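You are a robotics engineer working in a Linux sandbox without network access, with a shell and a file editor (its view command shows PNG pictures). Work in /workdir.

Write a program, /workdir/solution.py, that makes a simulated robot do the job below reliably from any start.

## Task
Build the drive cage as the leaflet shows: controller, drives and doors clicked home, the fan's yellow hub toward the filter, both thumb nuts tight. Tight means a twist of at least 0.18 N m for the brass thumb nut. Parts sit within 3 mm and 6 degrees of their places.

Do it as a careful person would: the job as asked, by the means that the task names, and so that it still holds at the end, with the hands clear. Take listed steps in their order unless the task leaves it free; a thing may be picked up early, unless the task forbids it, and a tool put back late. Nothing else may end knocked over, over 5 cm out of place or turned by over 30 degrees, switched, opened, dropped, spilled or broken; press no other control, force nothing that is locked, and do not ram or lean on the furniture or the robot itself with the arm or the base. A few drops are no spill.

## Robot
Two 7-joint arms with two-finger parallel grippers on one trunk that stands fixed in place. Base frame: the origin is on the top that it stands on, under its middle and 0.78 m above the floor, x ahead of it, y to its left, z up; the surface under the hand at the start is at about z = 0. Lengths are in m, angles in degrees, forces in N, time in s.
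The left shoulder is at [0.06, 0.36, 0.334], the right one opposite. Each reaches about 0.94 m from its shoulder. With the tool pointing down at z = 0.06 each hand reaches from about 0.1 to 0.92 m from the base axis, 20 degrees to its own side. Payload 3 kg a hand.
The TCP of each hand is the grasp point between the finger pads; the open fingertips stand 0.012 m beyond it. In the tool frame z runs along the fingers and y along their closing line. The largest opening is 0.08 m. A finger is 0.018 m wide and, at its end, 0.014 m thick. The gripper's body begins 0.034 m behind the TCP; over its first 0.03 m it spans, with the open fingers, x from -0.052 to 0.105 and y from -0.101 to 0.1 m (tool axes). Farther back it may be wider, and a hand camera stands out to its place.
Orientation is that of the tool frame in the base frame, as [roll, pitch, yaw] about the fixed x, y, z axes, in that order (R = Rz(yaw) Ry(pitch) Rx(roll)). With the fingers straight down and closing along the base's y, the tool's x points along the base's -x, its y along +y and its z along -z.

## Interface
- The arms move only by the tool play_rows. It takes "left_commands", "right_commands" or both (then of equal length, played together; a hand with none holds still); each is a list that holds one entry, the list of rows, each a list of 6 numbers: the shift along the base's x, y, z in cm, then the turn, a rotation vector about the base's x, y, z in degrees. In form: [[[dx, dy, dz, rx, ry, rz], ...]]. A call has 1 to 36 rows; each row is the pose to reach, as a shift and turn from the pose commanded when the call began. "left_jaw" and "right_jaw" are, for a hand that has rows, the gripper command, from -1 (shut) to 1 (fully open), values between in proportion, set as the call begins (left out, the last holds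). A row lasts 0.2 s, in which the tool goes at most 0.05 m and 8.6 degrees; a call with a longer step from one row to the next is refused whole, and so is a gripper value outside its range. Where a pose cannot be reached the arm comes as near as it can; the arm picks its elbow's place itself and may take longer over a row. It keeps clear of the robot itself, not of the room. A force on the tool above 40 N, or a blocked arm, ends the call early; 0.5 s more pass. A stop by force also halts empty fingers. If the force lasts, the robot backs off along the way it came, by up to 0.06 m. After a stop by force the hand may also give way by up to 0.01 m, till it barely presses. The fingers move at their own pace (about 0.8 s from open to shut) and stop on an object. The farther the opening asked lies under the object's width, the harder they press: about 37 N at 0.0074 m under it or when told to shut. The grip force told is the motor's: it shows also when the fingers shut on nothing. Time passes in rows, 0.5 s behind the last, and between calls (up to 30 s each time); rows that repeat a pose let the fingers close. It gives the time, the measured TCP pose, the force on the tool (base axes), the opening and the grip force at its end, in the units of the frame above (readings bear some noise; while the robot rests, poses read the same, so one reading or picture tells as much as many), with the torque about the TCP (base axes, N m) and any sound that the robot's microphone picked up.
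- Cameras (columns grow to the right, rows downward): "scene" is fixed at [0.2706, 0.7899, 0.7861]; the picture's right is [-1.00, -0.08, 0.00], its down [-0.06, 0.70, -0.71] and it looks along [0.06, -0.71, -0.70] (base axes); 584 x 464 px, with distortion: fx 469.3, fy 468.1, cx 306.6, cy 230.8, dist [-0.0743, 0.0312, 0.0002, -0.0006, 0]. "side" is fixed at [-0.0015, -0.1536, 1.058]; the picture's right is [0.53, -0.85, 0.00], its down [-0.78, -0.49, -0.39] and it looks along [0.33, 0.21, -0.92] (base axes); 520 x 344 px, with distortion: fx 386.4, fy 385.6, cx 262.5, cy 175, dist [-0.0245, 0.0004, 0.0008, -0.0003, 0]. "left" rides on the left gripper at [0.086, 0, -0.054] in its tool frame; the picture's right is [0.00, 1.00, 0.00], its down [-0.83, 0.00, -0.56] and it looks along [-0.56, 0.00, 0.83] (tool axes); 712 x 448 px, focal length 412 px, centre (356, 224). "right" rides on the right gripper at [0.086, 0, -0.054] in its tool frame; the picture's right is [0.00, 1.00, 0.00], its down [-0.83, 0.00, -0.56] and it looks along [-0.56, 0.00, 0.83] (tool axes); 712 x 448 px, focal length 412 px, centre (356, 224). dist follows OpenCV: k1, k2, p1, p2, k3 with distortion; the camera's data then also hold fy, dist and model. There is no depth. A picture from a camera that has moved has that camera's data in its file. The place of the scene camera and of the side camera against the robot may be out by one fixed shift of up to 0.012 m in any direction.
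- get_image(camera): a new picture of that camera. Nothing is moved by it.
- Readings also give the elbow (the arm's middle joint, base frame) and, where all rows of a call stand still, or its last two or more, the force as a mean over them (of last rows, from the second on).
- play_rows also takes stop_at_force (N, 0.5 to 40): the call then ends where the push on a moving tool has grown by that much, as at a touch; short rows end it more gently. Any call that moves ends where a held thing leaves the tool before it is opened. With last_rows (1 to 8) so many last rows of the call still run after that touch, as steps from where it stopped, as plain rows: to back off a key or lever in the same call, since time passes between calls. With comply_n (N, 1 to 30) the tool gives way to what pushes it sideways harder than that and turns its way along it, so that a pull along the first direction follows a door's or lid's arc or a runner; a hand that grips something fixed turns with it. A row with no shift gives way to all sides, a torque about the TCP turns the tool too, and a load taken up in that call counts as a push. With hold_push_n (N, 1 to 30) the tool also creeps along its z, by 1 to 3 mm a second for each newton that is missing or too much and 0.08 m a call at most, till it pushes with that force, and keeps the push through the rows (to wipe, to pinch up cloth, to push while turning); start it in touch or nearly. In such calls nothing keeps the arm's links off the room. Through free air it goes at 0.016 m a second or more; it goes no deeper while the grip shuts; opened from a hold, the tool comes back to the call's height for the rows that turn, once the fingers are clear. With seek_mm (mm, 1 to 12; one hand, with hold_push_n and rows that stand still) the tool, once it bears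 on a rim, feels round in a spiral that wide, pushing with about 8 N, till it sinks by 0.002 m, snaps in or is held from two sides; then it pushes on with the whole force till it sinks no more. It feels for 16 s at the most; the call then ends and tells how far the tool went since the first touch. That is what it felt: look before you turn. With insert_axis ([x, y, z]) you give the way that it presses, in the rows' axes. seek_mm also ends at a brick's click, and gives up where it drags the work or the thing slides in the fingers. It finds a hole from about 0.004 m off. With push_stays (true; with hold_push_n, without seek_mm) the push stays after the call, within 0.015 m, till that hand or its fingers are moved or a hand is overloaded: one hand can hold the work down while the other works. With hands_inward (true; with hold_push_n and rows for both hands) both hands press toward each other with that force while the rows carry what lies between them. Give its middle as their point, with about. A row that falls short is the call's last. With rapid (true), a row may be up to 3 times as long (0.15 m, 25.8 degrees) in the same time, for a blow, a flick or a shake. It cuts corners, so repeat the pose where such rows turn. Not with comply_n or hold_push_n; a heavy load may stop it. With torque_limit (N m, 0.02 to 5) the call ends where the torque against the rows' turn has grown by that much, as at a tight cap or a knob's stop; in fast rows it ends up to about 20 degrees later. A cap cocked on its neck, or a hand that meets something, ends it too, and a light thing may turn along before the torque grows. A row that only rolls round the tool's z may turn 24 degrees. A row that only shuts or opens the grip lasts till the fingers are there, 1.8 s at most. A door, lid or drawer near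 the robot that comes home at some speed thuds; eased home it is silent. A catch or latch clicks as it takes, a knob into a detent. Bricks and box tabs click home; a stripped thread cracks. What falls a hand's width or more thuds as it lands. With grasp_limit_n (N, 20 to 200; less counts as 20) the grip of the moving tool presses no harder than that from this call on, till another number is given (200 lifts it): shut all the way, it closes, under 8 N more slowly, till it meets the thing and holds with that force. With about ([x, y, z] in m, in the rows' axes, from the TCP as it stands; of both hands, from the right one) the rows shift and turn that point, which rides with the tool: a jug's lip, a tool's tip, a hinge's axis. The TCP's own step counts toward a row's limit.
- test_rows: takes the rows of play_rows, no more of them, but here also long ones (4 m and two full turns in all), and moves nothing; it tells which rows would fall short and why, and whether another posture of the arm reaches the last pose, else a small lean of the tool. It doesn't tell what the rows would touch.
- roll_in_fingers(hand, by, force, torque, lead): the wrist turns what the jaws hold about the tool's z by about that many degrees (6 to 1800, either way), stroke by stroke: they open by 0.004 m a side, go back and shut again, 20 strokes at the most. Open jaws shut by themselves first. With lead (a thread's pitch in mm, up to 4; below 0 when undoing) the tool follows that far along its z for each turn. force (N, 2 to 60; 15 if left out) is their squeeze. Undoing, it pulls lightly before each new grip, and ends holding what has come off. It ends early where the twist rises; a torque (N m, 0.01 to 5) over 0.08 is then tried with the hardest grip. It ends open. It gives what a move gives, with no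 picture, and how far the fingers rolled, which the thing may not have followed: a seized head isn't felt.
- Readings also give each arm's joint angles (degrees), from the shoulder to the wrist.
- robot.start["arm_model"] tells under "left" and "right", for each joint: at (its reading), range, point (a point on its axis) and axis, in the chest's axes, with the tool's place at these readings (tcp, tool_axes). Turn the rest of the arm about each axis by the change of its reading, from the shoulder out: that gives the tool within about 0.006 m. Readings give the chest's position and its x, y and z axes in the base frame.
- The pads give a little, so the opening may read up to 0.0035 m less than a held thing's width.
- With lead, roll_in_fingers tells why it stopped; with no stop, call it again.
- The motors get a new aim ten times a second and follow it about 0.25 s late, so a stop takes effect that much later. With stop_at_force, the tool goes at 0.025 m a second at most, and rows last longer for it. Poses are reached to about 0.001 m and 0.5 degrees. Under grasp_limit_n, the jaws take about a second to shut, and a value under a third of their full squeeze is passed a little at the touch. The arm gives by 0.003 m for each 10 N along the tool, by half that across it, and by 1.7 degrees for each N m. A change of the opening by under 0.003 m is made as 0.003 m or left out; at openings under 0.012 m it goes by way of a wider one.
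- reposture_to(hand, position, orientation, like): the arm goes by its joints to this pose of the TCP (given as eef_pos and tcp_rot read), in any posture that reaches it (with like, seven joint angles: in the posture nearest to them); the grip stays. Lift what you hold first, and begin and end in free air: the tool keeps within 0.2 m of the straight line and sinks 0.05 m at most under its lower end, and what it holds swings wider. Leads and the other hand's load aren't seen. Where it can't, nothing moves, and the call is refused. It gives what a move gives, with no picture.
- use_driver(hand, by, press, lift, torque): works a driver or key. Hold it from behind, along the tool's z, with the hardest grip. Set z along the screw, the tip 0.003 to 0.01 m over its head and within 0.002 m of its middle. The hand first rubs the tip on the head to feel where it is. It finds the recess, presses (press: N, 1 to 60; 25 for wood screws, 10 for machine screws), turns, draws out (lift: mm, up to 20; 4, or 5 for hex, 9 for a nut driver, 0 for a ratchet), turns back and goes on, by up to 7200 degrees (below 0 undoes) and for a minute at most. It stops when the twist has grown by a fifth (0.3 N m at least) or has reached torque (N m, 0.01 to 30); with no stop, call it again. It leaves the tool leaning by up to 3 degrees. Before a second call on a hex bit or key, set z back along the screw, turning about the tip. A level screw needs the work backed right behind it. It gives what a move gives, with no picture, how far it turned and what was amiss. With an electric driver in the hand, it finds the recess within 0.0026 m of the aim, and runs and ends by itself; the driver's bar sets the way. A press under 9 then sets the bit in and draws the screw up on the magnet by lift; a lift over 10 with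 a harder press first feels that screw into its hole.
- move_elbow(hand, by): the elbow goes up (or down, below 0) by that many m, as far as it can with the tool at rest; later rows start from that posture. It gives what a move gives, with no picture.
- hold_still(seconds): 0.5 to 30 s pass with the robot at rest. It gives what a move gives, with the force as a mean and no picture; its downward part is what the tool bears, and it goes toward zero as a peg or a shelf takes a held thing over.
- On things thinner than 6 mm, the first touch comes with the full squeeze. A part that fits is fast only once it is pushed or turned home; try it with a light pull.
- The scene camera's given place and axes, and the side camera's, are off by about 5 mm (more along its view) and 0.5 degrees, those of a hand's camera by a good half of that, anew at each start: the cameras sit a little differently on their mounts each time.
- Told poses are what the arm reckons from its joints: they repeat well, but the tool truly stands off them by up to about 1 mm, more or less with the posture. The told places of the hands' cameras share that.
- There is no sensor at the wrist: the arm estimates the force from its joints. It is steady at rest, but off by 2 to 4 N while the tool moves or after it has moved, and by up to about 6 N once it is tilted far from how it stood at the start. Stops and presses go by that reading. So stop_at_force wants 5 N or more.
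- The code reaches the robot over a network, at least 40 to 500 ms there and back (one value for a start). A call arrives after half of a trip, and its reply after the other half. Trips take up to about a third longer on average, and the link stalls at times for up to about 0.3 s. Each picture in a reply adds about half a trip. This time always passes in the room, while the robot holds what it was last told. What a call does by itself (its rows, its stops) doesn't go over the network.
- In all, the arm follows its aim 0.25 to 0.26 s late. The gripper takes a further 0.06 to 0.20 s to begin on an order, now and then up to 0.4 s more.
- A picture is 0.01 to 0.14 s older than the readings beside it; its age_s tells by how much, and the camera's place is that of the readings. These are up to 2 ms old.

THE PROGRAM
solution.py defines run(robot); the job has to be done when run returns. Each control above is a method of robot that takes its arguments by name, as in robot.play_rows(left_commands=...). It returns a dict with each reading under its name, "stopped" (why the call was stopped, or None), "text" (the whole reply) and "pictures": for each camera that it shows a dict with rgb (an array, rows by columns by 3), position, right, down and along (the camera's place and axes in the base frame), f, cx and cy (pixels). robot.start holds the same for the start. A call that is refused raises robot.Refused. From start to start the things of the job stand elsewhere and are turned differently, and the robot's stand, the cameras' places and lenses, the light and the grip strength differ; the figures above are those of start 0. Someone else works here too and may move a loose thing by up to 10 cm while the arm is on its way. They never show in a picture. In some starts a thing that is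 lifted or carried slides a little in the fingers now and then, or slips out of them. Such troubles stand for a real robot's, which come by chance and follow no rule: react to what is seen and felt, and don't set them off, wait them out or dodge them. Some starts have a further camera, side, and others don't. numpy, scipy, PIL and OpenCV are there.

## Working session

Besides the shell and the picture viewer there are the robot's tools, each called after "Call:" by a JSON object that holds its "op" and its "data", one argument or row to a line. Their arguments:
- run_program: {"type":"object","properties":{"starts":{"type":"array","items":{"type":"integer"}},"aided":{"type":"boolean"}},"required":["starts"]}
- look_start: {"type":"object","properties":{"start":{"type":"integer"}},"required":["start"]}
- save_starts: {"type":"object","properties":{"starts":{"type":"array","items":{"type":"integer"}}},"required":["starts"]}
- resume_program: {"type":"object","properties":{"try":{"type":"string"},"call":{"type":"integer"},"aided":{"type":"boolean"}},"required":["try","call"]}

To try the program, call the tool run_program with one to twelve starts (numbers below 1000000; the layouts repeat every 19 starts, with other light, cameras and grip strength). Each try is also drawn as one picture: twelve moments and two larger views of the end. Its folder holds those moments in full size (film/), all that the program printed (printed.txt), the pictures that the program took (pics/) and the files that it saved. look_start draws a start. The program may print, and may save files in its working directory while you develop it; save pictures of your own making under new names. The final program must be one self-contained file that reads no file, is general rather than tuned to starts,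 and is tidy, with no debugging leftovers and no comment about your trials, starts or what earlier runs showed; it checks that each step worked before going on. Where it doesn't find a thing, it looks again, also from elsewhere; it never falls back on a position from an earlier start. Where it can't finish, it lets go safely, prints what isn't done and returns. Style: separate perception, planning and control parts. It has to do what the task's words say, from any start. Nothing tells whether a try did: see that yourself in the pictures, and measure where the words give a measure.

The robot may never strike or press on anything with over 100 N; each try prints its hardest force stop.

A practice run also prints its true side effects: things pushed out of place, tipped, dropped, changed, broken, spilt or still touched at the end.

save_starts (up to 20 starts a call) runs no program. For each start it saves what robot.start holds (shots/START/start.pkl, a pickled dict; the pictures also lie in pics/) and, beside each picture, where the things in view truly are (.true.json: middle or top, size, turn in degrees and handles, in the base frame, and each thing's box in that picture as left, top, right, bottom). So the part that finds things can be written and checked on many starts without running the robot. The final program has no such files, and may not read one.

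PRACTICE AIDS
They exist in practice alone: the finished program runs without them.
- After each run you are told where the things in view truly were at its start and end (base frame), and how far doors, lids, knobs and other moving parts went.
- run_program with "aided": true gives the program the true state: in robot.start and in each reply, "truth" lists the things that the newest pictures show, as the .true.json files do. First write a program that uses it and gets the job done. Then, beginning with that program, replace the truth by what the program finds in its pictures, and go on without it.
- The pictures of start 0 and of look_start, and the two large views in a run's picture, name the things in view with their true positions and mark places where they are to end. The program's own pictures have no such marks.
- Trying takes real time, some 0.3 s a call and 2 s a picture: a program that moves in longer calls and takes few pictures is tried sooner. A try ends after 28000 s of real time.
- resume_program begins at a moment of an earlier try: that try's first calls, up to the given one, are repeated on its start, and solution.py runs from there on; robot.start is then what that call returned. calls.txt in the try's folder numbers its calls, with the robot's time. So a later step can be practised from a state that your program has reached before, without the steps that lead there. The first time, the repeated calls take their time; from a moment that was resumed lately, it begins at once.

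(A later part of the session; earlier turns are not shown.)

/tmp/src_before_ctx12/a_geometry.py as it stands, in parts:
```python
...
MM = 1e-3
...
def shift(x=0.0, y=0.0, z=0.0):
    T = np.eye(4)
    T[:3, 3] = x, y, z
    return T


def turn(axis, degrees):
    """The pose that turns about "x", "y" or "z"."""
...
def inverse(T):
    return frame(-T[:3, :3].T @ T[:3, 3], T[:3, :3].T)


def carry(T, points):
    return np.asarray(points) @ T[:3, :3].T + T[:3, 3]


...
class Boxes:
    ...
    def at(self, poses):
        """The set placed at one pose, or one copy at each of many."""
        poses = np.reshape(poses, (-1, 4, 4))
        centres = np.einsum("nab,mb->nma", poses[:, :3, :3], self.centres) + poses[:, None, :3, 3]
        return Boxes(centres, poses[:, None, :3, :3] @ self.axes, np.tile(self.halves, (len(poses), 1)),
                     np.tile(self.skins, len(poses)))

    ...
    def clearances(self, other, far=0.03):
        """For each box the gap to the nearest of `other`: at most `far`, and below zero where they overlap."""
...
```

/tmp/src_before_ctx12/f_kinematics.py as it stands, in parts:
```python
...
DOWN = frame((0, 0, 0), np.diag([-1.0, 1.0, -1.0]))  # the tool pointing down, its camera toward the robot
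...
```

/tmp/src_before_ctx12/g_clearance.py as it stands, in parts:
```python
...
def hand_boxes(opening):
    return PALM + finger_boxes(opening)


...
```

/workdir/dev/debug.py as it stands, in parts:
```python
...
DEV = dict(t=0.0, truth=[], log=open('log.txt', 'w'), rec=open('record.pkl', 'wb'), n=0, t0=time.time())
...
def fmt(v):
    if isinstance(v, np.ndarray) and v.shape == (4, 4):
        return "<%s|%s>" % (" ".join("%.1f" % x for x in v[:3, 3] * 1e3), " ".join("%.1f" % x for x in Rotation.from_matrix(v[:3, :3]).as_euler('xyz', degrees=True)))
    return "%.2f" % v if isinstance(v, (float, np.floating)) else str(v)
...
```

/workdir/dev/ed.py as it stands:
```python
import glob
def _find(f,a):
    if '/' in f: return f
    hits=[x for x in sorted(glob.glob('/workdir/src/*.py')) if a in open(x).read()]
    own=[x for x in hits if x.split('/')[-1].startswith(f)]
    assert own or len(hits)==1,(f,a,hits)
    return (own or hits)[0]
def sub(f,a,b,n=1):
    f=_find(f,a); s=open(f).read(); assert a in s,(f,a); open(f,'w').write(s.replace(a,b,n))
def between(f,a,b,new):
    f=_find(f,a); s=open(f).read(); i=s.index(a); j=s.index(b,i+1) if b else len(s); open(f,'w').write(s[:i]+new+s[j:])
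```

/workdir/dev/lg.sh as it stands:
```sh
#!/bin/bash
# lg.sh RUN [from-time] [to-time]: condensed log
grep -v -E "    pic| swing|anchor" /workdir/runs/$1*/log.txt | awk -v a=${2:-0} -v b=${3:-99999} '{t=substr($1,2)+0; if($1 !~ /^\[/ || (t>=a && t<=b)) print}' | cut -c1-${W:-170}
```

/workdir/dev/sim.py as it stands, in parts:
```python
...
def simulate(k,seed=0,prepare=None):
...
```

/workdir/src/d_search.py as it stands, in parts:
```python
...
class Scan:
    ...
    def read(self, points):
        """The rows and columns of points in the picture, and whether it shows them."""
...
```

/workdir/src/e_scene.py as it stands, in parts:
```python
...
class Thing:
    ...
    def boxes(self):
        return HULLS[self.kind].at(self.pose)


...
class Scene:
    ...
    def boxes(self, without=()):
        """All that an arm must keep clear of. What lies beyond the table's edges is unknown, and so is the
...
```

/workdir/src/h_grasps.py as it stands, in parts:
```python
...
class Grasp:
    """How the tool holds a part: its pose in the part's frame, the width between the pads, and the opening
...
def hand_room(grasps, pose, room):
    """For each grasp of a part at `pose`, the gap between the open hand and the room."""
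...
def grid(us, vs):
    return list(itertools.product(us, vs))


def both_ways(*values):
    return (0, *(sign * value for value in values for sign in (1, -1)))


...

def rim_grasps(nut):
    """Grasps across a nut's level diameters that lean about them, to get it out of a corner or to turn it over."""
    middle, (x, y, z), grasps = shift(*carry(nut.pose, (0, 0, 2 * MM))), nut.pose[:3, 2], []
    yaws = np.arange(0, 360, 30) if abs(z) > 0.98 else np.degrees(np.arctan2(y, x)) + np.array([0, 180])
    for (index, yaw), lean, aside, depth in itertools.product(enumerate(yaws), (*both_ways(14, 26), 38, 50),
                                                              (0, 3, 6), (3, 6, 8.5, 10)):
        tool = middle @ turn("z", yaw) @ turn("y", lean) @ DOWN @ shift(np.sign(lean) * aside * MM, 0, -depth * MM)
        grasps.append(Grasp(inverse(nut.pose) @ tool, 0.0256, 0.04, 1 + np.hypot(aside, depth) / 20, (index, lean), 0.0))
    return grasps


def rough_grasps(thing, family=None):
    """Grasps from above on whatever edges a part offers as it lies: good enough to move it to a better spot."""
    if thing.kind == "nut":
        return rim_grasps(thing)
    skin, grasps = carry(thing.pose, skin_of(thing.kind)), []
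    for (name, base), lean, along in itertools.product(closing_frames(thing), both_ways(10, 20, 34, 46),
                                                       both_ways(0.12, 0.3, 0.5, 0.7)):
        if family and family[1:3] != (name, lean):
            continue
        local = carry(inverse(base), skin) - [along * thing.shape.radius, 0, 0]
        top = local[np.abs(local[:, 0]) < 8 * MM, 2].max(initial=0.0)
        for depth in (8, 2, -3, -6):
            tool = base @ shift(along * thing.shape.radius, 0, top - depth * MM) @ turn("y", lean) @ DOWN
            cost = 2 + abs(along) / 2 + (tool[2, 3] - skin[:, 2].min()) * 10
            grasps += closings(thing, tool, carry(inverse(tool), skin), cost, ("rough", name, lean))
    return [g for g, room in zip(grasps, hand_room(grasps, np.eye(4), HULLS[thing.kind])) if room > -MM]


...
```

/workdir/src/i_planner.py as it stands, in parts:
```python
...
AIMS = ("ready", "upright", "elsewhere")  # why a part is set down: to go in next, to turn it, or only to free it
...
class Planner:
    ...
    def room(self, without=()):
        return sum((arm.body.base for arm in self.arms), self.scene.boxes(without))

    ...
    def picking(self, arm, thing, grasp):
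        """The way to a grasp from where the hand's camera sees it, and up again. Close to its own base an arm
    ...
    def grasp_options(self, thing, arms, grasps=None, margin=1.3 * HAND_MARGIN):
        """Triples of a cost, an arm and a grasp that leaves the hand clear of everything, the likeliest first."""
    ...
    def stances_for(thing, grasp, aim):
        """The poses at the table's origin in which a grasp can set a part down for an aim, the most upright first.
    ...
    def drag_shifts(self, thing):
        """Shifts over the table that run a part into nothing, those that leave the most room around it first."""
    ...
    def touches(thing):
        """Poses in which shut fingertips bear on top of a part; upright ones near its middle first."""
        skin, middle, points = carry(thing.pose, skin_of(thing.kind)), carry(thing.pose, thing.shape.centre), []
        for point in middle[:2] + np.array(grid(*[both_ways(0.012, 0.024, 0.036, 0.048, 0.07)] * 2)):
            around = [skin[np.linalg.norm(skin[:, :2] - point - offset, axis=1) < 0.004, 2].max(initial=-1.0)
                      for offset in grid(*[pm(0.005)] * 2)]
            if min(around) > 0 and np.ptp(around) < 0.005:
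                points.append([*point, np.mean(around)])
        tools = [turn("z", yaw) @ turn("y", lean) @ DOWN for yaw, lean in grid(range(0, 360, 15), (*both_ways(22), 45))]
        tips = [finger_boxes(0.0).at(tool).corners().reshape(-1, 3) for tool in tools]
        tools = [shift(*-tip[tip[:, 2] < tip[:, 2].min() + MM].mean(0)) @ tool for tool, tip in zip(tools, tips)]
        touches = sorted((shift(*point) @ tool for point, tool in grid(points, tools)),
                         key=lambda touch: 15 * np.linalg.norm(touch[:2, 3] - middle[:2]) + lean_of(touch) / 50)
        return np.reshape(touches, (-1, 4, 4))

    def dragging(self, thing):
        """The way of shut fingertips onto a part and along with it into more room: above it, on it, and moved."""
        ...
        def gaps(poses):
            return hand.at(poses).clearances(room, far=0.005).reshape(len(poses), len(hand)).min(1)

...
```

```bash
cd /workdir && cat > /tmp/t3.py <<'E'
sys_argv=None
exec(open('/workdir/dev/sim.py').read().split("if __name__")[0])
class Stop(BaseException): pass
def prep(j):
    global J; J=j; raise Stop
os.environ['FROM']='12'
try: simulate(2,0,prep)
except Stop: pass
j=J; DEV['log']=sys.stdout
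nut=[t for t in j.scene.things if t.kind=='nut'][0]; P=j.planner; place=j.places[-1]
print(fmt(nut.pose))
G=rim_grasps(nut); gaps=hand_room(G,nut.pose,P.room([nut]))
best={}
for g,gap in zip(G,gaps): best[g.family]=max(best.get(g.family,-1),gap)
print({k:round(v*1e3,1) for k,v in best.items() if v>-.003})
for cost,arm,g in P.grasp_options(nut,j.arms,G):
    print(round(cost,2),arm.hand,g.family,fmt(nut.pose@g.hold),[len(P.stances_for(nut,g,a)) for a in AIMS],(w:=P.picking(arm,nut,g)) and w.effort)
E
OMP_NUM_THREADS=1 python3 /tmp/t3.py; cat src/d_search.py | sed -n 1,75p
```

```text
<331.1 -112.7 5.1|9.3 -0.8 2.6>
{}


# --- Searching the table. Each colour of the shapes belongs to a tint that can be told apart in a picture.

TINTS = ("black", "dark", "green", "red", "gold", "white", "blue", "orange", "cream", "paper", "table")
TINT_OF = {"black": "black", "slate": "dark", "green": "green", "red": "red", "yellow": "gold",
           "brass": "gold", "white": "white", "blue": "blue", "orange": "orange", "tan": "cream", "paper": "paper"}


def ramp(values, low, high):
    return np.clip((values - low) / (high - low), 0, 1)


def tint_maps(rgb):
    """For each pixel and tint, how well they agree: 0 to 255."""
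    hue, saturation, value = cv2.split(cv2.cvtColor(np.maximum(rgb, 1), cv2.COLOR_RGB2HSV))

    def band(centre, half, least_saturation, least_value):
        return (ramp(np.abs((hue - centre + 180) % 360 - 180), half + 6, half) * ramp(value, least_value - 12, least_value)
                * ramp(saturation, 0.6 * least_saturation, least_saturation))

    maps = {"green": band(132, 24, 0.4, 48), "red": band(0, 9, 0.42, 45), "gold": band(48, 12, 0.42, 55),
            "blue": band(216, 9, 0.52, 60), "orange": band(21, 8, 0.55, 70),
            "white": ramp(value, 125, 160) * ramp(saturation, 0.35, 0.22),
            "cream": np.maximum(band(32, 18, 0.1, 80), ramp(value, 145, 170)) * ramp(saturation, 0.45, 0.35),
            "table": ramp(saturation, 0.16, 0.08) * ramp(value, 45, 65)}
    dull = 1 - np.max([maps[t] for t in ("green", "red", "gold", "blue")], 0)
    maps["black"], maps["dark"] = dull * ramp(value, 72, 52), dull * ramp(value, 90, 70)
    maps["paper"] = ndimage.grey_closing(ndimage.grey_opening(maps["cream"], 3), 61)  # the drawings are filled in
    return np.stack([(255 * maps[t]).astype(np.uint8) for t in TINTS], -1)


class Scan:
    """A sight in the base frame prepared for searching: its tints, and how far it sees past known things.
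    What is dark beyond the table's extent is the floor."""

    def __init__(self, sight, extent):
        self.sight, picture = sight, sight.picture
        self.to_camera = inverse(sight.camera)
        self.maps = tint_maps(picture.rgb)
        rays = picture.rays(np.stack(np.meshgrid(*map(np.arange, picture.size)), -1)[::4, ::4]) @ sight.camera[:3, :3].T
        ground = sight.camera[:2, 3] + rays[..., :2] * sight.camera[2, 3] / np.maximum(-rays[..., 2:], 1e-3)
        on_table = np.all(np.abs(ground - np.mean(extent, 1)) < np.ptp(extent, axis=1) / 2 + 0.01, -1).astype(np.uint8)
        self.on_table = cv2.resize(on_table, picture.size, interpolation=cv2.INTER_NEAREST)
        for tint in ("black", "dark"):
            self.maps[..., TINTS.index(tint)] *= self.on_table
        hidden = np.zeros(picture.rgb.shape[:2], np.uint8)
        for corners in picture.robot:
            local = carry(self.to_camera, corners)
            if local[:, 2].min() > 0.005:
                cv2.fillConvexPoly(hidden, cv2.convexHull(picture.project(local).astype(np.int32)), 1)
        self.reach = np.where(cv2.dilate(hidden, np.ones((11, 11), np.uint8)) > 0, 0, 9).astype(np.float16)

    def explain(self, shape, pose):
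        """Takes a known body into account: nothing is looked for in it or behind it."""
        picture = self.sight.picture
        corners = picture.project(carry(self.to_camera @ pose, shape.corners))
        low, high = (np.clip(c, 0, picture.size).astype(int) for c in (corners.min(0) - 4, corners.max(0) + 4))
        if (high - low).min() < 4:
            return
        pixels = np.stack(np.meshgrid(np.arange(low[0], high[0], 2), np.arange(low[1], high[1], 2)), -1)
        depth = self.sight.render([(shape, pose)], pixels.reshape(-1, 2))[0].reshape(pixels.shape[:2])
        depth = cv2.erode(np.minimum(depth - 8 * MM, 9).astype(np.float32), np.ones((3, 3), np.uint8))
        patch = self.reach[low[1]:high[1], low[0]:high[0]]
        patch[:] = np.minimum(patch, depth.repeat(2, 0).repeat(2, 1)[:patch.shape[0], :patch.shape[1]])

    def tint(self, at, index):
        """How well the pixels at some rows and columns agree with a tint: 0 to 1."""
        return self.maps[(*at, index)] / 255

    def read(self, points):
        """The rows and columns of points in the picture, and whether it shows them."""
        picture, local = self.sight.picture, carry(self.to_camera, points)
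        pixels = picture.project(local)
        column, row = np.moveaxis(np.rint(np.clip(pixels, 0, picture.size - 1)).astype(int), -1, 0)
```

```bash
cd /workdir && sed -n 95,160p src/d_search.py; cat src/e_scene.py
```

```text
        self.mark, self.mark_tint = carry(self.pose, np.array(mark_mm) * MM), TINTS.index(mark_tint)
        self.solid_tints = np.array([TINTS.index(TINT_OF[s.colour]) if s.colour in TINT_OF else -1
                                     for s in self.shape.solids] + [-1])
        self.groups = [t for t in np.unique(self.solid_tints) if t >= 0] + [-1]  # the last group lies outside
        count = (self.SIDE ** 2, len(self.groups) * self.SAMPLES)
        self.points, self.tints, self.weights = np.zeros(count + (3,)), np.zeros(count, int), np.zeros(count)
        self.ready = np.zeros(count[0], bool)

    def placed(self, x, y, z, yaw):
        return shift(x, y, z) @ turn("z", yaw) @ self.pose

    def sample(self, key):
        """Samples each tint of the part, and the surroundings, as they show from one direction."""
        flat = (np.array(divmod(key, self.SIDE)) - self.SIDE // 2) * self.STEP
        toward = unit(np.r_[flat, np.sqrt(max(0.1, 1 - flat @ flat))])
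        centre, corners = carry(self.pose, self.shape.centre), carry(self.pose, self.shape.corners)
        u = unit(np.cross([0, 1, 0], toward))
        v, pitch = np.cross(toward, u), max(0.8 * MM, self.shape.radius / 70)
        a, b = np.meshgrid(*[np.arange(w.min() - 7 * pitch, w.max() + 7 * pitch, pitch)
                             for w in ((corners - centre) @ u, (corners - centre) @ v)])
        eye = centre + toward
        rays = unit(centre + a[..., None] * u + b[..., None] * v - eye)
        depth, which, normal = self.shape.cast(carry(inverse(self.pose), eye), rays.reshape(-1, 3) @ self.pose[:3, :3])
        depth, which, upward = (w.reshape(a.shape) for w in (depth, which, normal @ self.pose[2, :3]))
        away, nearest = ndimage.distance_transform_edt(which < 0, return_indices=True)
        points, tints = eye + rays * depth[tuple(nearest)][..., None], self.solid_tints[which[tuple(nearest)]]
        exposed = np.exp((points[..., 2] - self.top) / (0.03 if self.top < 0.2 else 1.0))  # low points may be hidden
        exposed *= np.where(which < 0, 1, 0.1 + 0.9 * np.clip(upward, 0, 1))  # and sides lie in the shade
        for g, tint in enumerate(self.groups):
            inside = (which >= 0) & (tints == tint)
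            where = inside if tint >= 0 else (away > 2) & (away < 6) & (tints >= 0)
            area = np.cumsum(exposed[where]) * pitch ** 2
            if len(area):
                picks = np.searchsorted(area, (np.arange(self.SAMPLES) * 0.618 + 0.3) % 1 * area[-1])
                part = slice(g * self.SAMPLES, (g + 1) * self.SAMPLES)
                self.points[key, part], self.tints[key, part] = points[where][picks], tints[where][picks]
                self.weights[key, part] = min(1.0, area[-1] / (60 * MM ** 2))
        self.ready[key] = True

    def scores(self, places, scans):
        """How well the scans bear out the part at each place (rows of x, y, z, yaw): 0 to 1."""
        spin = np.exp(1j * np.radians(places[:, 3]))
        shape = (len(places), len(self.groups))
        agreed, weighed, framed = np.zeros(shape), np.zeros(shape), np.zeros(shape)
        for scan in scans:
            middle = places[:, :3] + [0, 0, self.top / 2]
            near = np.flatnonzero(scan.sight.picture.shows(scan.sight.picture.project(carry(scan.to_camera, middle)),
                                                           -self.shape.radius * 1200))
            toward = unit(scan.sight.camera[:3, 3] - middle[near])
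            flat = (toward[:, 0] + 1j * toward[:, 1]) / spin[near] / self.STEP
            row, column = (np.clip(np.rint(w) + self.SIDE // 2, 0, self.SIDE - 1).astype(int) for w in (flat.real, flat.imag))
            keys = row * self.SIDE + column
            for key in np.unique(keys[~self.ready[keys]]):
                self.sample(key)
            points = self.points[keys]
            turned = (points[..., 0] + 1j * points[..., 1]) * spin[near, None]
            at, seen = scan.read(np.stack([turned.real, turned.imag, points[..., 2]], -1) + places[near, None, :3])
            values, table = scan.tint(at, self.tints[keys]), scan.tint(at, TINTS.index("table"))
            values[:, -self.SAMPLES:] = ((1 - values) * (0.4 + 0.6 * table))[:, -self.SAMPLES:]
            seen &= (scan.reach[at] > 8) | (self.tints[keys] != TINTS.index("dark"))  # that may be what lies behind
            weights = (seen * self.weights[keys]).reshape(len(near), len(self.groups), self.SAMPLES)
            agreed[near] += (values.reshape(weights.shape) * weights).mean(2)
            weighed[near] += weights.mean(2)
            framed[near] += ((seen | (scan.reach[at] > 0) & (scan.reach[at] < 8)) * self.weights[keys]).reshape(weights.shape).mean(2)
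        counts, open_share = np.minimum(1, weighed / 0.25), weighed.sum(1) / np.maximum(framed.sum(1), 1e-3)
        needed = [self.groups.index(self.mark_tint), -1]


# --- What is known of the table.

def hull_boxes(kind):
    """The room that a thing takes up."""
    if kind == "cage":
        walls = [wall for s in (-1, 1) for wall in ((pm(106), (30.8 * s, 40.2 * s), (0, RIM)),
                                                    ((93 * s, 106 * s), pm(40), (0, RIM)))]
        return Boxes.spanning((pm(106), pm(40.2), (0, 100)), (pm(124), pm(52), (0, 13)), *walls, *[
            span for x, y in STUDS for span in (((x - 6.5, x + 6.5), (y - 9, y + 9), (RIM, POST_TOP)),
                                                ((x - 3, x + 3), (y - 3, y + 3), (RIM, STUD_TOP)))])
    if kind == "drive":
        return Boxes.spanning((pm(3.5), pm(35), pm(50)))
    if kind == "leaflet":
        return (Boxes.spanning((pm(212), (-30, 4), (0, 303))).at(shift(y=-0.093) @ turn("x", -28.4) @ turn("z", 180))
                + Boxes.spanning((pm(212), (-40, 100), (0, 90)), (pm(212), (20, 100), (90, 200))))
    return Boxes.around(SHAPES[kind])


HULLS = {kind: hull_boxes(kind) for kind in SHAPES}
MAST = (Boxes.spanning((pm(52), pm(52), (-20, 52)), (pm(53), pm(38), (30, 90)), (pm(25), pm(25), (95, 900)), rounding=15)
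        + Boxes.spanning(((-85, 77), pm(28), (78, 116)), rounding=8))


LEAST_MERIT = 0.16


class Thing:
    """Something on the table. `place` is set once it sits in the cage."""

    def __init__(self, kind, pose, merit=1.0):
        self.kind, self.shape, self.pose, self.merit, self.place = kind, SHAPES[kind], pose, merit, None
        self.facing_known = self.tight = self.hard_to_see = self.inspected = False
        self.tries, self.doubts = [], 0  # the grasps that failed on it, and the troubles since it was picked
        self.set_down = []  # the poses in which it was laid on the table

    def boxes(self):
        return HULLS[self.kind].at(self.pose)


def refine(kind, pose, sights, radii=(6, 3, 2)):
    """Fits the pose of something that rests on the table."""
    if kind in ("cage", "leaflet") or kind.endswith("rest"):
        return fit_pose(SHAPES[kind], pose, sights, (15, 15, 0.3, 0.1, 0.1, 5), radii=(3 * radii[0], 2 * radii[0]) + radii
                        if kind != "cage" else radii)
    lean = 2.5 if kind in ("door", "nut") else 1
    return fit_pose(SHAPES[kind], pose, sights, (6, 6, 3, lean, lean, 6), radii=radii)


def stances_near(kind, pose):
    """The poses close to a given one in which a part is exactly in a stance, on the table or on a rest."""
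    for stance in STANCES[kind]:
        level = pose @ inverse(stance.pose)
        base = min(stance.bases, key=lambda height: abs(pose[2, 3] - stance.pose[2, 3] - height))
        if tilt_of(level) < (30 if kind == "door" else 15) and abs(pose[2, 3] - stance.pose[2, 3] - base) < 12 * MM:
            mark = carry(level, stance.mark) - carry(turn("z", heading(level)), stance.mark)
            yield stance.placed(*mark[:2], base, heading(level))


def stays(kind, pose):
    """Whether a part that is let go in a pose keeps it."""
    return any(gap_between(pose, exact)[1] < 3 for exact in stances_near(kind, pose))


def settle(kind, pose, sights, radii):
    """The best fit of a loose part near a pose. One that has it exactly in a stance is preferred."""
    def exact(near):
        starts = [*stances_near(kind, near), *(stances_near(kind, near @ turn("y", 180)) if kind == "nut" else ())]
        return max((fit_pose(SHAPES[kind], start, sights, (5, 5, 0.1, 0.2, 0.2, 5), radii) for start in starts),
                   key=lambda fit: fit.support - 0.04 * (gap_between(near, fit.pose)[1] > 90), default=None)

    best, allowance = exact(pose), 0.1 if kind in ("door", "nut") else 0.2
    if best and best.support > 0.8:
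        return best
    free = refine(kind, pose, sights, radii)
    best = max(filter(None, (best, exact(free.pose))), key=lambda fit: fit.support, default=None)
    return best if best and best.support > free.support - allowance else free


def table_extent(scans, middle, limits):
    """The x and y ranges of the table around a point of it: as far as the scans show its grey."""
    axes = [np.arange(low, high, 0.005) for low, high in limits]
    x, y = np.meshgrid(*axes, indexing="ij")
    grey, gold, known = np.zeros(x.shape), np.zeros(x.shape), np.zeros(x.shape, bool)
    for scan in scans:
        at, seen = scan.read(np.stack([x, y, np.zeros(x.shape)], -1))
        grey = np.maximum(grey, seen * scan.tint(at, TINTS.index("table")))
        gold, known = np.maximum(gold, seen * scan.tint(at, TINTS.index("gold"))), known | seen
    extent = []
    for axis, band in ((0, np.abs(y - middle[1]) < 0.4), (1, np.abs(x - middle[0]) < 0.25)):
        count = (known & band).sum(1 - axis)
        fence = (axis == 1) & ((gold * band).sum(1 - axis) > 0.18 * count)
        off = (count > 20) & (((grey * band).sum(1 - axis) < 0.35 * count) | fence)
        edges, (low, high) = axes[axis][off], limits[axis]
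        extent.append((edges[edges < middle[axis] - 0.2].max(initial=low) + 0.025,
                       edges[edges > middle[axis] + 0.2].min(initial=high) - 0.025))
    return extent


def clutter(scans, extent, known):
    """Points of the table that no scan shows bare, and that the room of the known things doesn't account for."""
    x, y = np.meshgrid(*[np.arange(low, high, 0.005) for low, high in extent], indexing="ij")
    points, bare = np.stack([x, y, np.zeros(x.shape)], -1), np.zeros(x.shape)
    for scan in scans:
        at, seen = scan.read(points)
        bare = np.maximum(bare, seen * scan.tint(at, TINTS.index("table")))
    points = points[::3, ::3][ndimage.binary_opening(bare < 0.3, np.ones((3, 3)))[::3, ::3]]
    return points[Boxes.dots(points).clearances(known) > 0.02]


def sights_of(point, scans):
    """The sights of the few nearest scans that show a point."""
    showing = [scan.sight for scan in scans if scan.sight.picture.shows(
        scan.sight.picture.project(carry(scan.to_camera, point)), -20)]
    return sorted(showing, key=lambda sight: np.linalg.norm(sight.camera[:3, 3] - point))[:6] or [scans[0].sight]


def find(kind, scans, region, occupied, count=1):
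    """The best matches for a kind of thing in a region, each as (merit, pose). None lies in `occupied` room."""
    base, shape, candidates = 0.0 if kind in ("cage", "leaflet") else 0.008, SHAPES[kind], []
    more = {"fan": 20, "filter": 8}.get(kind, 3)  # these have no telling colour
    for index, stance in enumerate(STANCES[kind]):
        usual = index == 0 or kind == "door"
        candidates += [(score * (1.0 if usual else 0.85), pose)
                       for score, pose in stance.search(scans, region, base, occupied, count + (more if usual else 1))
                       if HULLS[kind].at(pose).clearance(occupied) > -5 * MM]
    fitted, found = [], []
    for score, pose in sorted(candidates, key=lambda c: -c[0])[:4 + more + 5 * count]:
        sights = sights_of(carry(pose, shape.centre), scans)
        fit = refine(kind, pose, sights)
        if 0.3 < fit.support < 0.7 and shape.radius < 0.1:
            fit = max([fit] + [refine(kind, swivelled(pose, yaw), sights) for yaw in (-8, 8)], key=lambda f: f.support)
        fitted.append((score * fit.support * fit.count / (fit.count + 0.12 * len(shape.points)), fit.pose))
    for merit, pose in sorted(fitted, key=lambda c: -c[0]):
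        if len(found) < count and merit > LEAST_MERIT and HULLS[kind].at(pose).clearance(occupied) > -3 * MM:
            found.append((merit, pose))
            occupied = occupied + HULLS[kind].grown(6 if kind == "drive" else 0).at(pose)
    return found


def rivals_of(thing):
    """The poses in which a plate has much the same outline and look, but is the wrong way round."""
    lying, middle = int(tilt_of(thing.pose) > 45), shift(x=thing.shape.solids[0].centre[0])
    axes = {"controller": "z" + "xy" * lying, "drive": "y" * lying, "fan": "z"}.get(thing.kind, "")
    return [thing.pose @ middle @ turn(axis, 180) @ inverse(middle) for axis in axes]


def colour_evidence(shape, pose, rival, sights):
    """How many pixels speak for a pose by their hue, and how many for its rival."""
    def chroma(rgb):
        level = rgb.mean(1, keepdims=True)
        return (rgb - level) / (level + 8)

    votes = []
    for sight in sights:
        picture = sight.picture
        corners = picture.project(carry(inverse(sight.camera) @ pose, shape.corners))
        low, high = (np.clip(c, 0, picture.size).astype(int) for c in (corners.min(0), corners.max(0)))
        pixels = np.stack(np.meshgrid(np.arange(low[0], high[0], 2), np.arange(low[1], high[1], 2)), -1).reshape(-1, 2)
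        (_, body, _, ours), (_, rival_body, _, theirs) = (sight.render([(shape, p)] + sight.others, pixels)
                                                          for p in (pose, rival))
        rgb = picture.rgb[pixels[:, 1], pixels[:, 0]]
        ours, theirs, seen = chroma(ours), chroma(theirs), chroma(rgb)
        glare = (rgb.mean(1) > 120) & (np.linalg.norm(seen, axis=1) < 0.4)
        telling = (body == 0) & (rival_body == 0) & (np.linalg.norm(ours - theirs, axis=1) > 0.4) & ~glare
        votes += list(np.sum((seen - 0.4 * (ours + theirs)) * (ours - theirs), 1)[telling] > 0)
    return sum(votes), len(votes) - sum(votes)


class Scene:
    """The things on the table, as far as they have been seen."""

    def __init__(self):
        self.things, self.lost = [], []
        self.extent = ((-0.05, 0.85), (-0.72, 0.75))
        self.surveyed, self.clutter = False, np.zeros((0, 3))

    def of_kind(self, kind):
        return [thing for thing in self.things if thing.kind == kind]

    @property
    def cage(self):
        return self.of_kind("cage")[0]

    def parts(self):
        return [thing for thing in self.things if thing.kind not in ("cage", "leaflet") and not thing.kind.endswith("rest")]

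    def next_to(self, things):
        """The other loose parts that lie close to some things."""
        room = sum((thing.boxes() for thing in things), NO_BOXES)
        return [t for t in self.parts() if t not in things and t.place is None and not t.boxes().clears(room, 0.04)]

    def occupant(self, place):
        return next((thing for thing in self.things if thing.place is place), None)

    def lose(self, thing):
        self.things.remove(thing)
        self.lost.append(thing)

    def landing(self, thing):
        """Where a thing would be if it came straight down: on the cage, or just over the table."""
        on_cage = not Boxes.dots(np.r_[thing.pose[:2, 3], 0.05][None]).clears(self.cage.boxes())
        return shift(z=min(0.0, (RIM if on_cage else 12) * MM - thing.boxes().bottom())) @ thing.pose

    def solid_room(self, without=()):
        """The room that no other part can be in."""
        return sum((t.boxes() for t in self.things if t not in without and not t.kind.endswith("rest")), MAST.grown(-10))

    def boxes(self, without=()):
        """All that an arm must keep clear of. What lies beyond the table's edges is unknown, and so is the
        table itself before it has been surveyed."""
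        (_, far), (right, left) = np.array(self.extent) / MM
        right = min(right - 150, -560) if self.surveyed else -560
        room = Boxes.spanning((pm(2000), pm(2000), (-200, -0.6 if self.surveyed else 170)),
                              (pm(2000), (right - 500, right), pm(2000)), (pm(2000), (left + 150, 2000), (0, 200)),
                              ((far + 60, 2000), pm(2000), (0, 500)), ((-2000, -300), pm(2000), pm(2000)))
        if not self.of_kind("leaflet"):
            room = room + Boxes.spanning(((520, 1000), pm(2000), (0, 270)))
        return sum((thing.boxes() for thing in self.things if thing not in without), room + MAST)
```

```bash
cd /workdir && ls runs | tr '\n' ' '; for r in runs/*_2 runs/*_40 runs/*start2 runs/*start40; do [ -d $r ] && echo $r && grep -h "pick nut\|set down" $r/log.txt | tail -5 | cut -c1-200; done 2>/dev/null
```

```text
002_start0 003_start0 004_start0 005_start0 006_start0 007_start0 008_start0 009_start0 010_start0 011_start0 012_start0 013_start0 013_start1 013_start2 013_start3 013_start4 013_start5 013_start6 014_start0 015_start0 016_start0 017_start0 018_start0 019_start0 020_start0 021_start0 022_start1 023_start1 024_start10 024_start2 024_start3 024_start4 024_start5 024_start6 024_start7 024_start8 024_start9 025_start11 025_start12 025_start13 025_start14 025_start15 025_start16 026_start0 026_start17 026_start18 026_start3 026_start5 026_start6 027_start0 027_start5 027_start7 028_start1 028_start2 028_start3 028_start4 028_start6 028_start8 029_start3 030_start8 031_start8 032_start10 032_start3 032_start4 032_start7 032_start8 032_start9 033_start4 034_start4 035_start11 035_start12 035_start13 035_start14 035_start15 036_start11 036_start12 036_start13 036_start3 036_start7 036_start9 037_start14 037_start15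 037_start16 037_start17 037_start18 038_start22 038_start31 038_start33 038_start34 038_start35 038_start36 038_start37 039_start37 039_start39 039_start40 039_start42 039_start43 039_start46 039_start47 040_start42 041_start42 042_start47 runs/013_start2
runs/024_start2
runs/028_start2
[1266 797] pick nut right <331.2 -114.0 6.4|0.2 0.1 5.8> hold <-0.0 -3.6 13.6|-179.9 19.8 -80.0> 0.04
[1284 814] pick nut right <331.1 -114.6 6.5|0.0 0.0 5.8> hold <-0.0 -3.6 13.5|-180.0 20.0 -80.0> 0.04
[1310 837] pick nut right <331.4 -116.3 8.0|-2.2 0.0 5.8> hold <-0.0 -4.1 13.8|179.6 22.2 -100.1> 0.04
[1338 858] set down <510.0 -70.0 6.5|0.0 0.0 0.0>
[1349 863] pick nut right <510.0 -70.0 6.5|0.0 0.0 0.0> hold <0.0 0.0 7.5|-180.0 0.0 -120.0> 0.04
runs/039_start40
[1328 926] pick nut right <527.6 -255.7 6.4|0.2 0.1 -1.3> hold <0.0 0.0 7.5|180.0 0.0 -30.0> 0.04
[1544 1024] pick nut right <330.4 -113.3 6.6|-0.1 -0.0 -3.3> hold <5.0 -8.8 9.5|-180.0 20.1 -60.0> 0.04
[1619 1099] pick nut left <330.3 -113.2 6.4|0.1 0.0 -1.9> hold <5.0 -8.7 9.5|-180.0 19.9 -65.0> 0.04
[1656 1108] set down <480.0 235.0 6.5|0.0 0.0 30.0>
[1667 1112] pick nut left <480.0 235.0 6.5|0.0 0.0 30.0> hold <0.0 0.0 7.5|180.0 0.0 -30.0> 0.04
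```

```bash
cd /workdir && python3 - <<'E'
exec(open('dev/ed.py').read())
between('h_', 'def rim_grasps(nut):', 'def rough_grasps', '''def rim_grasps(nut, family=None):
    """Grasps across a nut's level diameters that lean about them, to get it out of a corner or to turn it over."""
    middle, (x, y, z), grasps = shift(*carry(nut.pose, (0, 0, 2 * MM))), nut.pose[:3, 2], []
    yaws = np.arange(0, 360, 15) if abs(z) > 0.98 else np.degrees(np.arctan2(y, x)) + np.array([0, 180])
    for (index, yaw), lean in grid(enumerate(yaws), (*both_ways(8, 14, 17, 20, 23, 26), 32, 38, 44, 50)):
        own = (index // 2 if len(yaws) > 2 else index, round(lean / 13))
        tool = inverse(nut.pose) @ middle @ turn("z", yaw) @ turn("y", lean) @ DOWN
        grasps += [Grasp(tool @ shift(np.sign(lean) * aside * MM, 0, -depth * MM), 0.0256, 0.04,
                         1 + np.hypot(aside, depth) / 20, own, skew=0.0)
                   for aside, depth in grid((0, 3, 6), (3, 6, 8.5, 10, 11.5)) if family in (None, own)]
    return grasps


''')
sub('h_', 'return rim_grasps(thing)', 'return rim_grasps(thing, family)')
sub('i_', 'grid(range(0, 360, 15), (*both_ways(22), 45))', 'grid(range(0, 360, 15), (*both_ways(21, 27), 45))')
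E
OMP_NUM_THREADS=1 python3 /tmp/t3.py
```

```text
<331.1 -112.7 5.1|9.3 -0.8 2.6>
{(2, -2): np.float64(-0.8), (3, -1): np.float64(0.7), (3, -2): np.float64(0.6)}
```

```bash
cd /workdir && grep -h -A14 "pick nut right <33" runs/028_start2/log.txt | grep -v "pic \|rows" | cut -c1-170 | head -30; echo; W=170 dev/lg.sh 039_start40 1540 1660 | head -50; cat >> /tmp/t3.py <<'E'
nut.pose=shift(.3304,-.1133,.0065)
G=rim_grasps(nut); gaps=hand_room(G,nut.pose,P.room([nut]))
for i in np.argsort(-gaps)[:8]: print(G[i].family,round(gaps[i]*1e3,1),fmt(G[i].hold))
print('drag',P.dragging(nut), len(P.touches(nut)), len(P.drag_shifts(nut)))
for t in j.scene.things:
    g=G[np.argmax(gaps)]; c=hand_boxes(.04).at(nut.pose@g.hold).clearances(t.boxes(),far=.01)
    if c.min()<.01 and t is not nut: print(t.kind,np.round(c*1e3,1))
E
OMP_NUM_THREADS=1 python3 /tmp/t3.py
```

```text
[1245 781] pick nut right <330.7 -112.9 4.3|9.9 1.1 5.4> hold <-0.3 -4.4 16.6|179.3 10.1 -80.1> 0.04
[1255 784]  swing right 1.78
[1255 785] track nut 0.52 39 <0.3 0.6 1.3|-3.7 -0.9 0.2>
[1255 785] track nut 0.52 39 <0.3 0.6 1.3|-3.7 -0.9 0.2>
[1255 785] TROUBLE it isn't where it was
[1255 785] === fill nut 100.00
[1263 787]  swing right 2.18
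[1266 788]  swing right 0.52
[1266 789] found nut 0.49 <331.8 -114.2 4.5|0.6 1.3 5.1>
[1266 789] track nut 0.67 92 <-0.7 0.3 1.9|-0.5 -1.2 0.8>
[1266 797] pick nut right <331.2 -114.0 6.4|0.2 0.1 5.8> hold <-0.0 -3.6 13.6|-179.9 19.8 -80.0> 0.04
[1278 800]  swing right 0.85
[1278 800] track nut 0.66 46 <-0.1 -0.6 0.1|-0.2 -0.1 -1.2>
[1278 800]       truth nut err [ 0.1 -1.6 -0.5] yaw 52.0 tilt 0
[1284 814] pick nut right <331.1 -114.6 6.5|0.0 0.0 5.8> hold <-0.0 -3.6 13.5|-180.0 20.0 -80.0> 0.04
[1293 817] track nut 0.68 47 <0.0 -0.1 0.0|-0.0 -0.1 -0.5>
[1293 817]       truth nut err [ 0.1 -1.7 -0.5] yaw 52.0 tilt 0
[1304 825] track nut 0.66 93 <0.1 -1.7 1.5|-2.2 0.2 2.4>
[1304 825]       truth nut err [ 0.4 -3.3  1. ] yaw 52.0 tilt 0
[1310 837] pick nut right <331.4 -116.3 8.0|-2.2 0.0 5.8> hold <-0.0 -4.1 13.8|179.6 22.2 -100.1> 0.04
[1317 839] track nut 0.68 49 <-0.6 2.6 -1.5|2.1 -0.1 1.4>
[1317 839]       truth nut err [-0.4 -0.8 -0.5] yaw 52.0 tilt 0
[1324 849] track nut 0.68 97 <0.0 0.0 0.0|-0.2 0.0 3.5>
[1324 849]       truth nut err [-0.4 -0.8 -0.5] yaw 52.0 tilt 0
[1334 857]  grip 24.00 25.76 [-0.2  0.1 -1.2]
[1338 858] set down <510.0 -70.0 6.5|0.0 0.0 0.0>
[1340 859]  swing right 3.93
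[1349 863] pick nut right <510.0 -70.0 6.5|0.0 0.0 0.0> hold <0.0 0.0 7.5|-180.0 0.0 -120.0> 0.04
[1352 864] track nut 0.65 41 <0.9 -0.2 -0.0|-0.0 0.1 -1.3>
[1352 864]       truth nut err [-0.1 -0.2 -0.5] yaw 57.0 tilt 0

[1541 1003]    ! play_rows stopped in row 5 (right hand): the torque grew by the amount asked; the commanded pose is now the measured one  [-0.3  2.2 -0.3] [-0.2  0.   0.
[1544 1005]  check (0.847926855095602, 126) <0.2 0.2 0.5|0.1 -0.7 -0.4>
[1544 1005]       truth nut err [-0.5 -0.2 -0.4] yaw -127.0 tilt 0
[1544 1005] === fill nut 100.00
[1544 1024] pick nut right <330.4 -113.3 6.6|-0.1 -0.0 -3.3> hold <5.0 -8.8 9.5|-180.0 20.1 -60.0> 0.04
[1564 1027] track nut 0.78 58 <-0.4 -0.0 -0.1|0.0 -0.0 1.0>
[1564 1027]       truth nut err [-1.  -0.3 -0.5] yaw 52.0 tilt 0
[1570 1031] track nut 0.70 99 <0.3 0.2 0.0|-0.1 -0.1 -0.5>
[1570 1031]       truth nut err [-0.8 -0.1 -0.5] yaw 52.0 tilt 0
[1575 1032]    ! play_rows stopped in row 4 (right hand): FORCE (line)  [-0.5  2.3 -0.5] [-1.1  0.6  0.4]
[1575 1032] TROUBLE the fingers met something
[1575 1032] === fill nut 100.00
[1617 1084] track nut 0.96 148 <0.1 -0.2 -0.1|0.1 0.1 1.4>
[1617 1084]       truth nut err [-0.7 -0.2 -0.6] yaw 52.0 tilt 0
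[1617 1084] TROUBLE no hand can take it as it lies
[1617 1084] === fill nut 100.00
[1619 1099] pick nut left <330.3 -113.2 6.4|0.1 0.0 -1.9> hold <5.0 -8.7 9.5|-180.0 19.9 -65.0> 0.04
[1640 1103] track nut 0.80 60 <0.2 -0.3 0.1|-0.1 -0.1 1.7>
[1640 1103]       truth nut err [-0.5 -0.5 -0.5] yaw 52.0 tilt 0
[1646 1105] track nut 0.72 104 <0.1 0.2 0.1|-0.0 -0.0 2.2>
[1646 1105]       truth nut err [-0.3 -0.3 -0.4] yaw 52.0 tilt 0
[1652 1106]  grip 23.20 25.57 [1.5 3.4 3.7]
[1656 1108] set down <480.0 235.0 6.5|0.0 0.0 30.0>
<331.1 -112.7 5.1|9.3 -0.8 2.6>
{(2, -2): np.float64(-0.8), (3, -1): np.float64(0.7), (3, -2): np.float64(0.6)}
(3, -2) 1.9 <-0.0 -1.1 13.8|-180.0 20.0 -90.0>
(3, -1) 1.0 <-0.0 -3.4 13.0|-180.0 17.0 -90.0>
(3, -2) 0.7 <-0.0 -0.6 12.4|-180.0 20.0 -90.0>
(2, -2) 0.7 <-1.0 -3.8 12.8|-180.0 20.0 -105.0>
(3, -2) 0.7 <-0.0 -3.9 12.8|-180.0 20.0 -90.0>
(3, -2) 0.7 <1.0 -3.8 12.8|180.0 20.0 -75.0>
(3, -1) 0.6 <-0.0 -2.9 11.6|-180.0 17.0 -90.0>
(3, -1) 0.1 <-0.0 -2.5 10.1|-180.0 17.0 -90.0>
drag None 144 4
cage [10.  10.  10.   1.9 10.  10.  10.   7.1 10.  10.  10.   7.2 10.  10.  10. ]
fan rest [10.  10.  10.  10.   1.9 10.  10.  10.  10.  10.  10.  10.  10.  10.  10. ]
```

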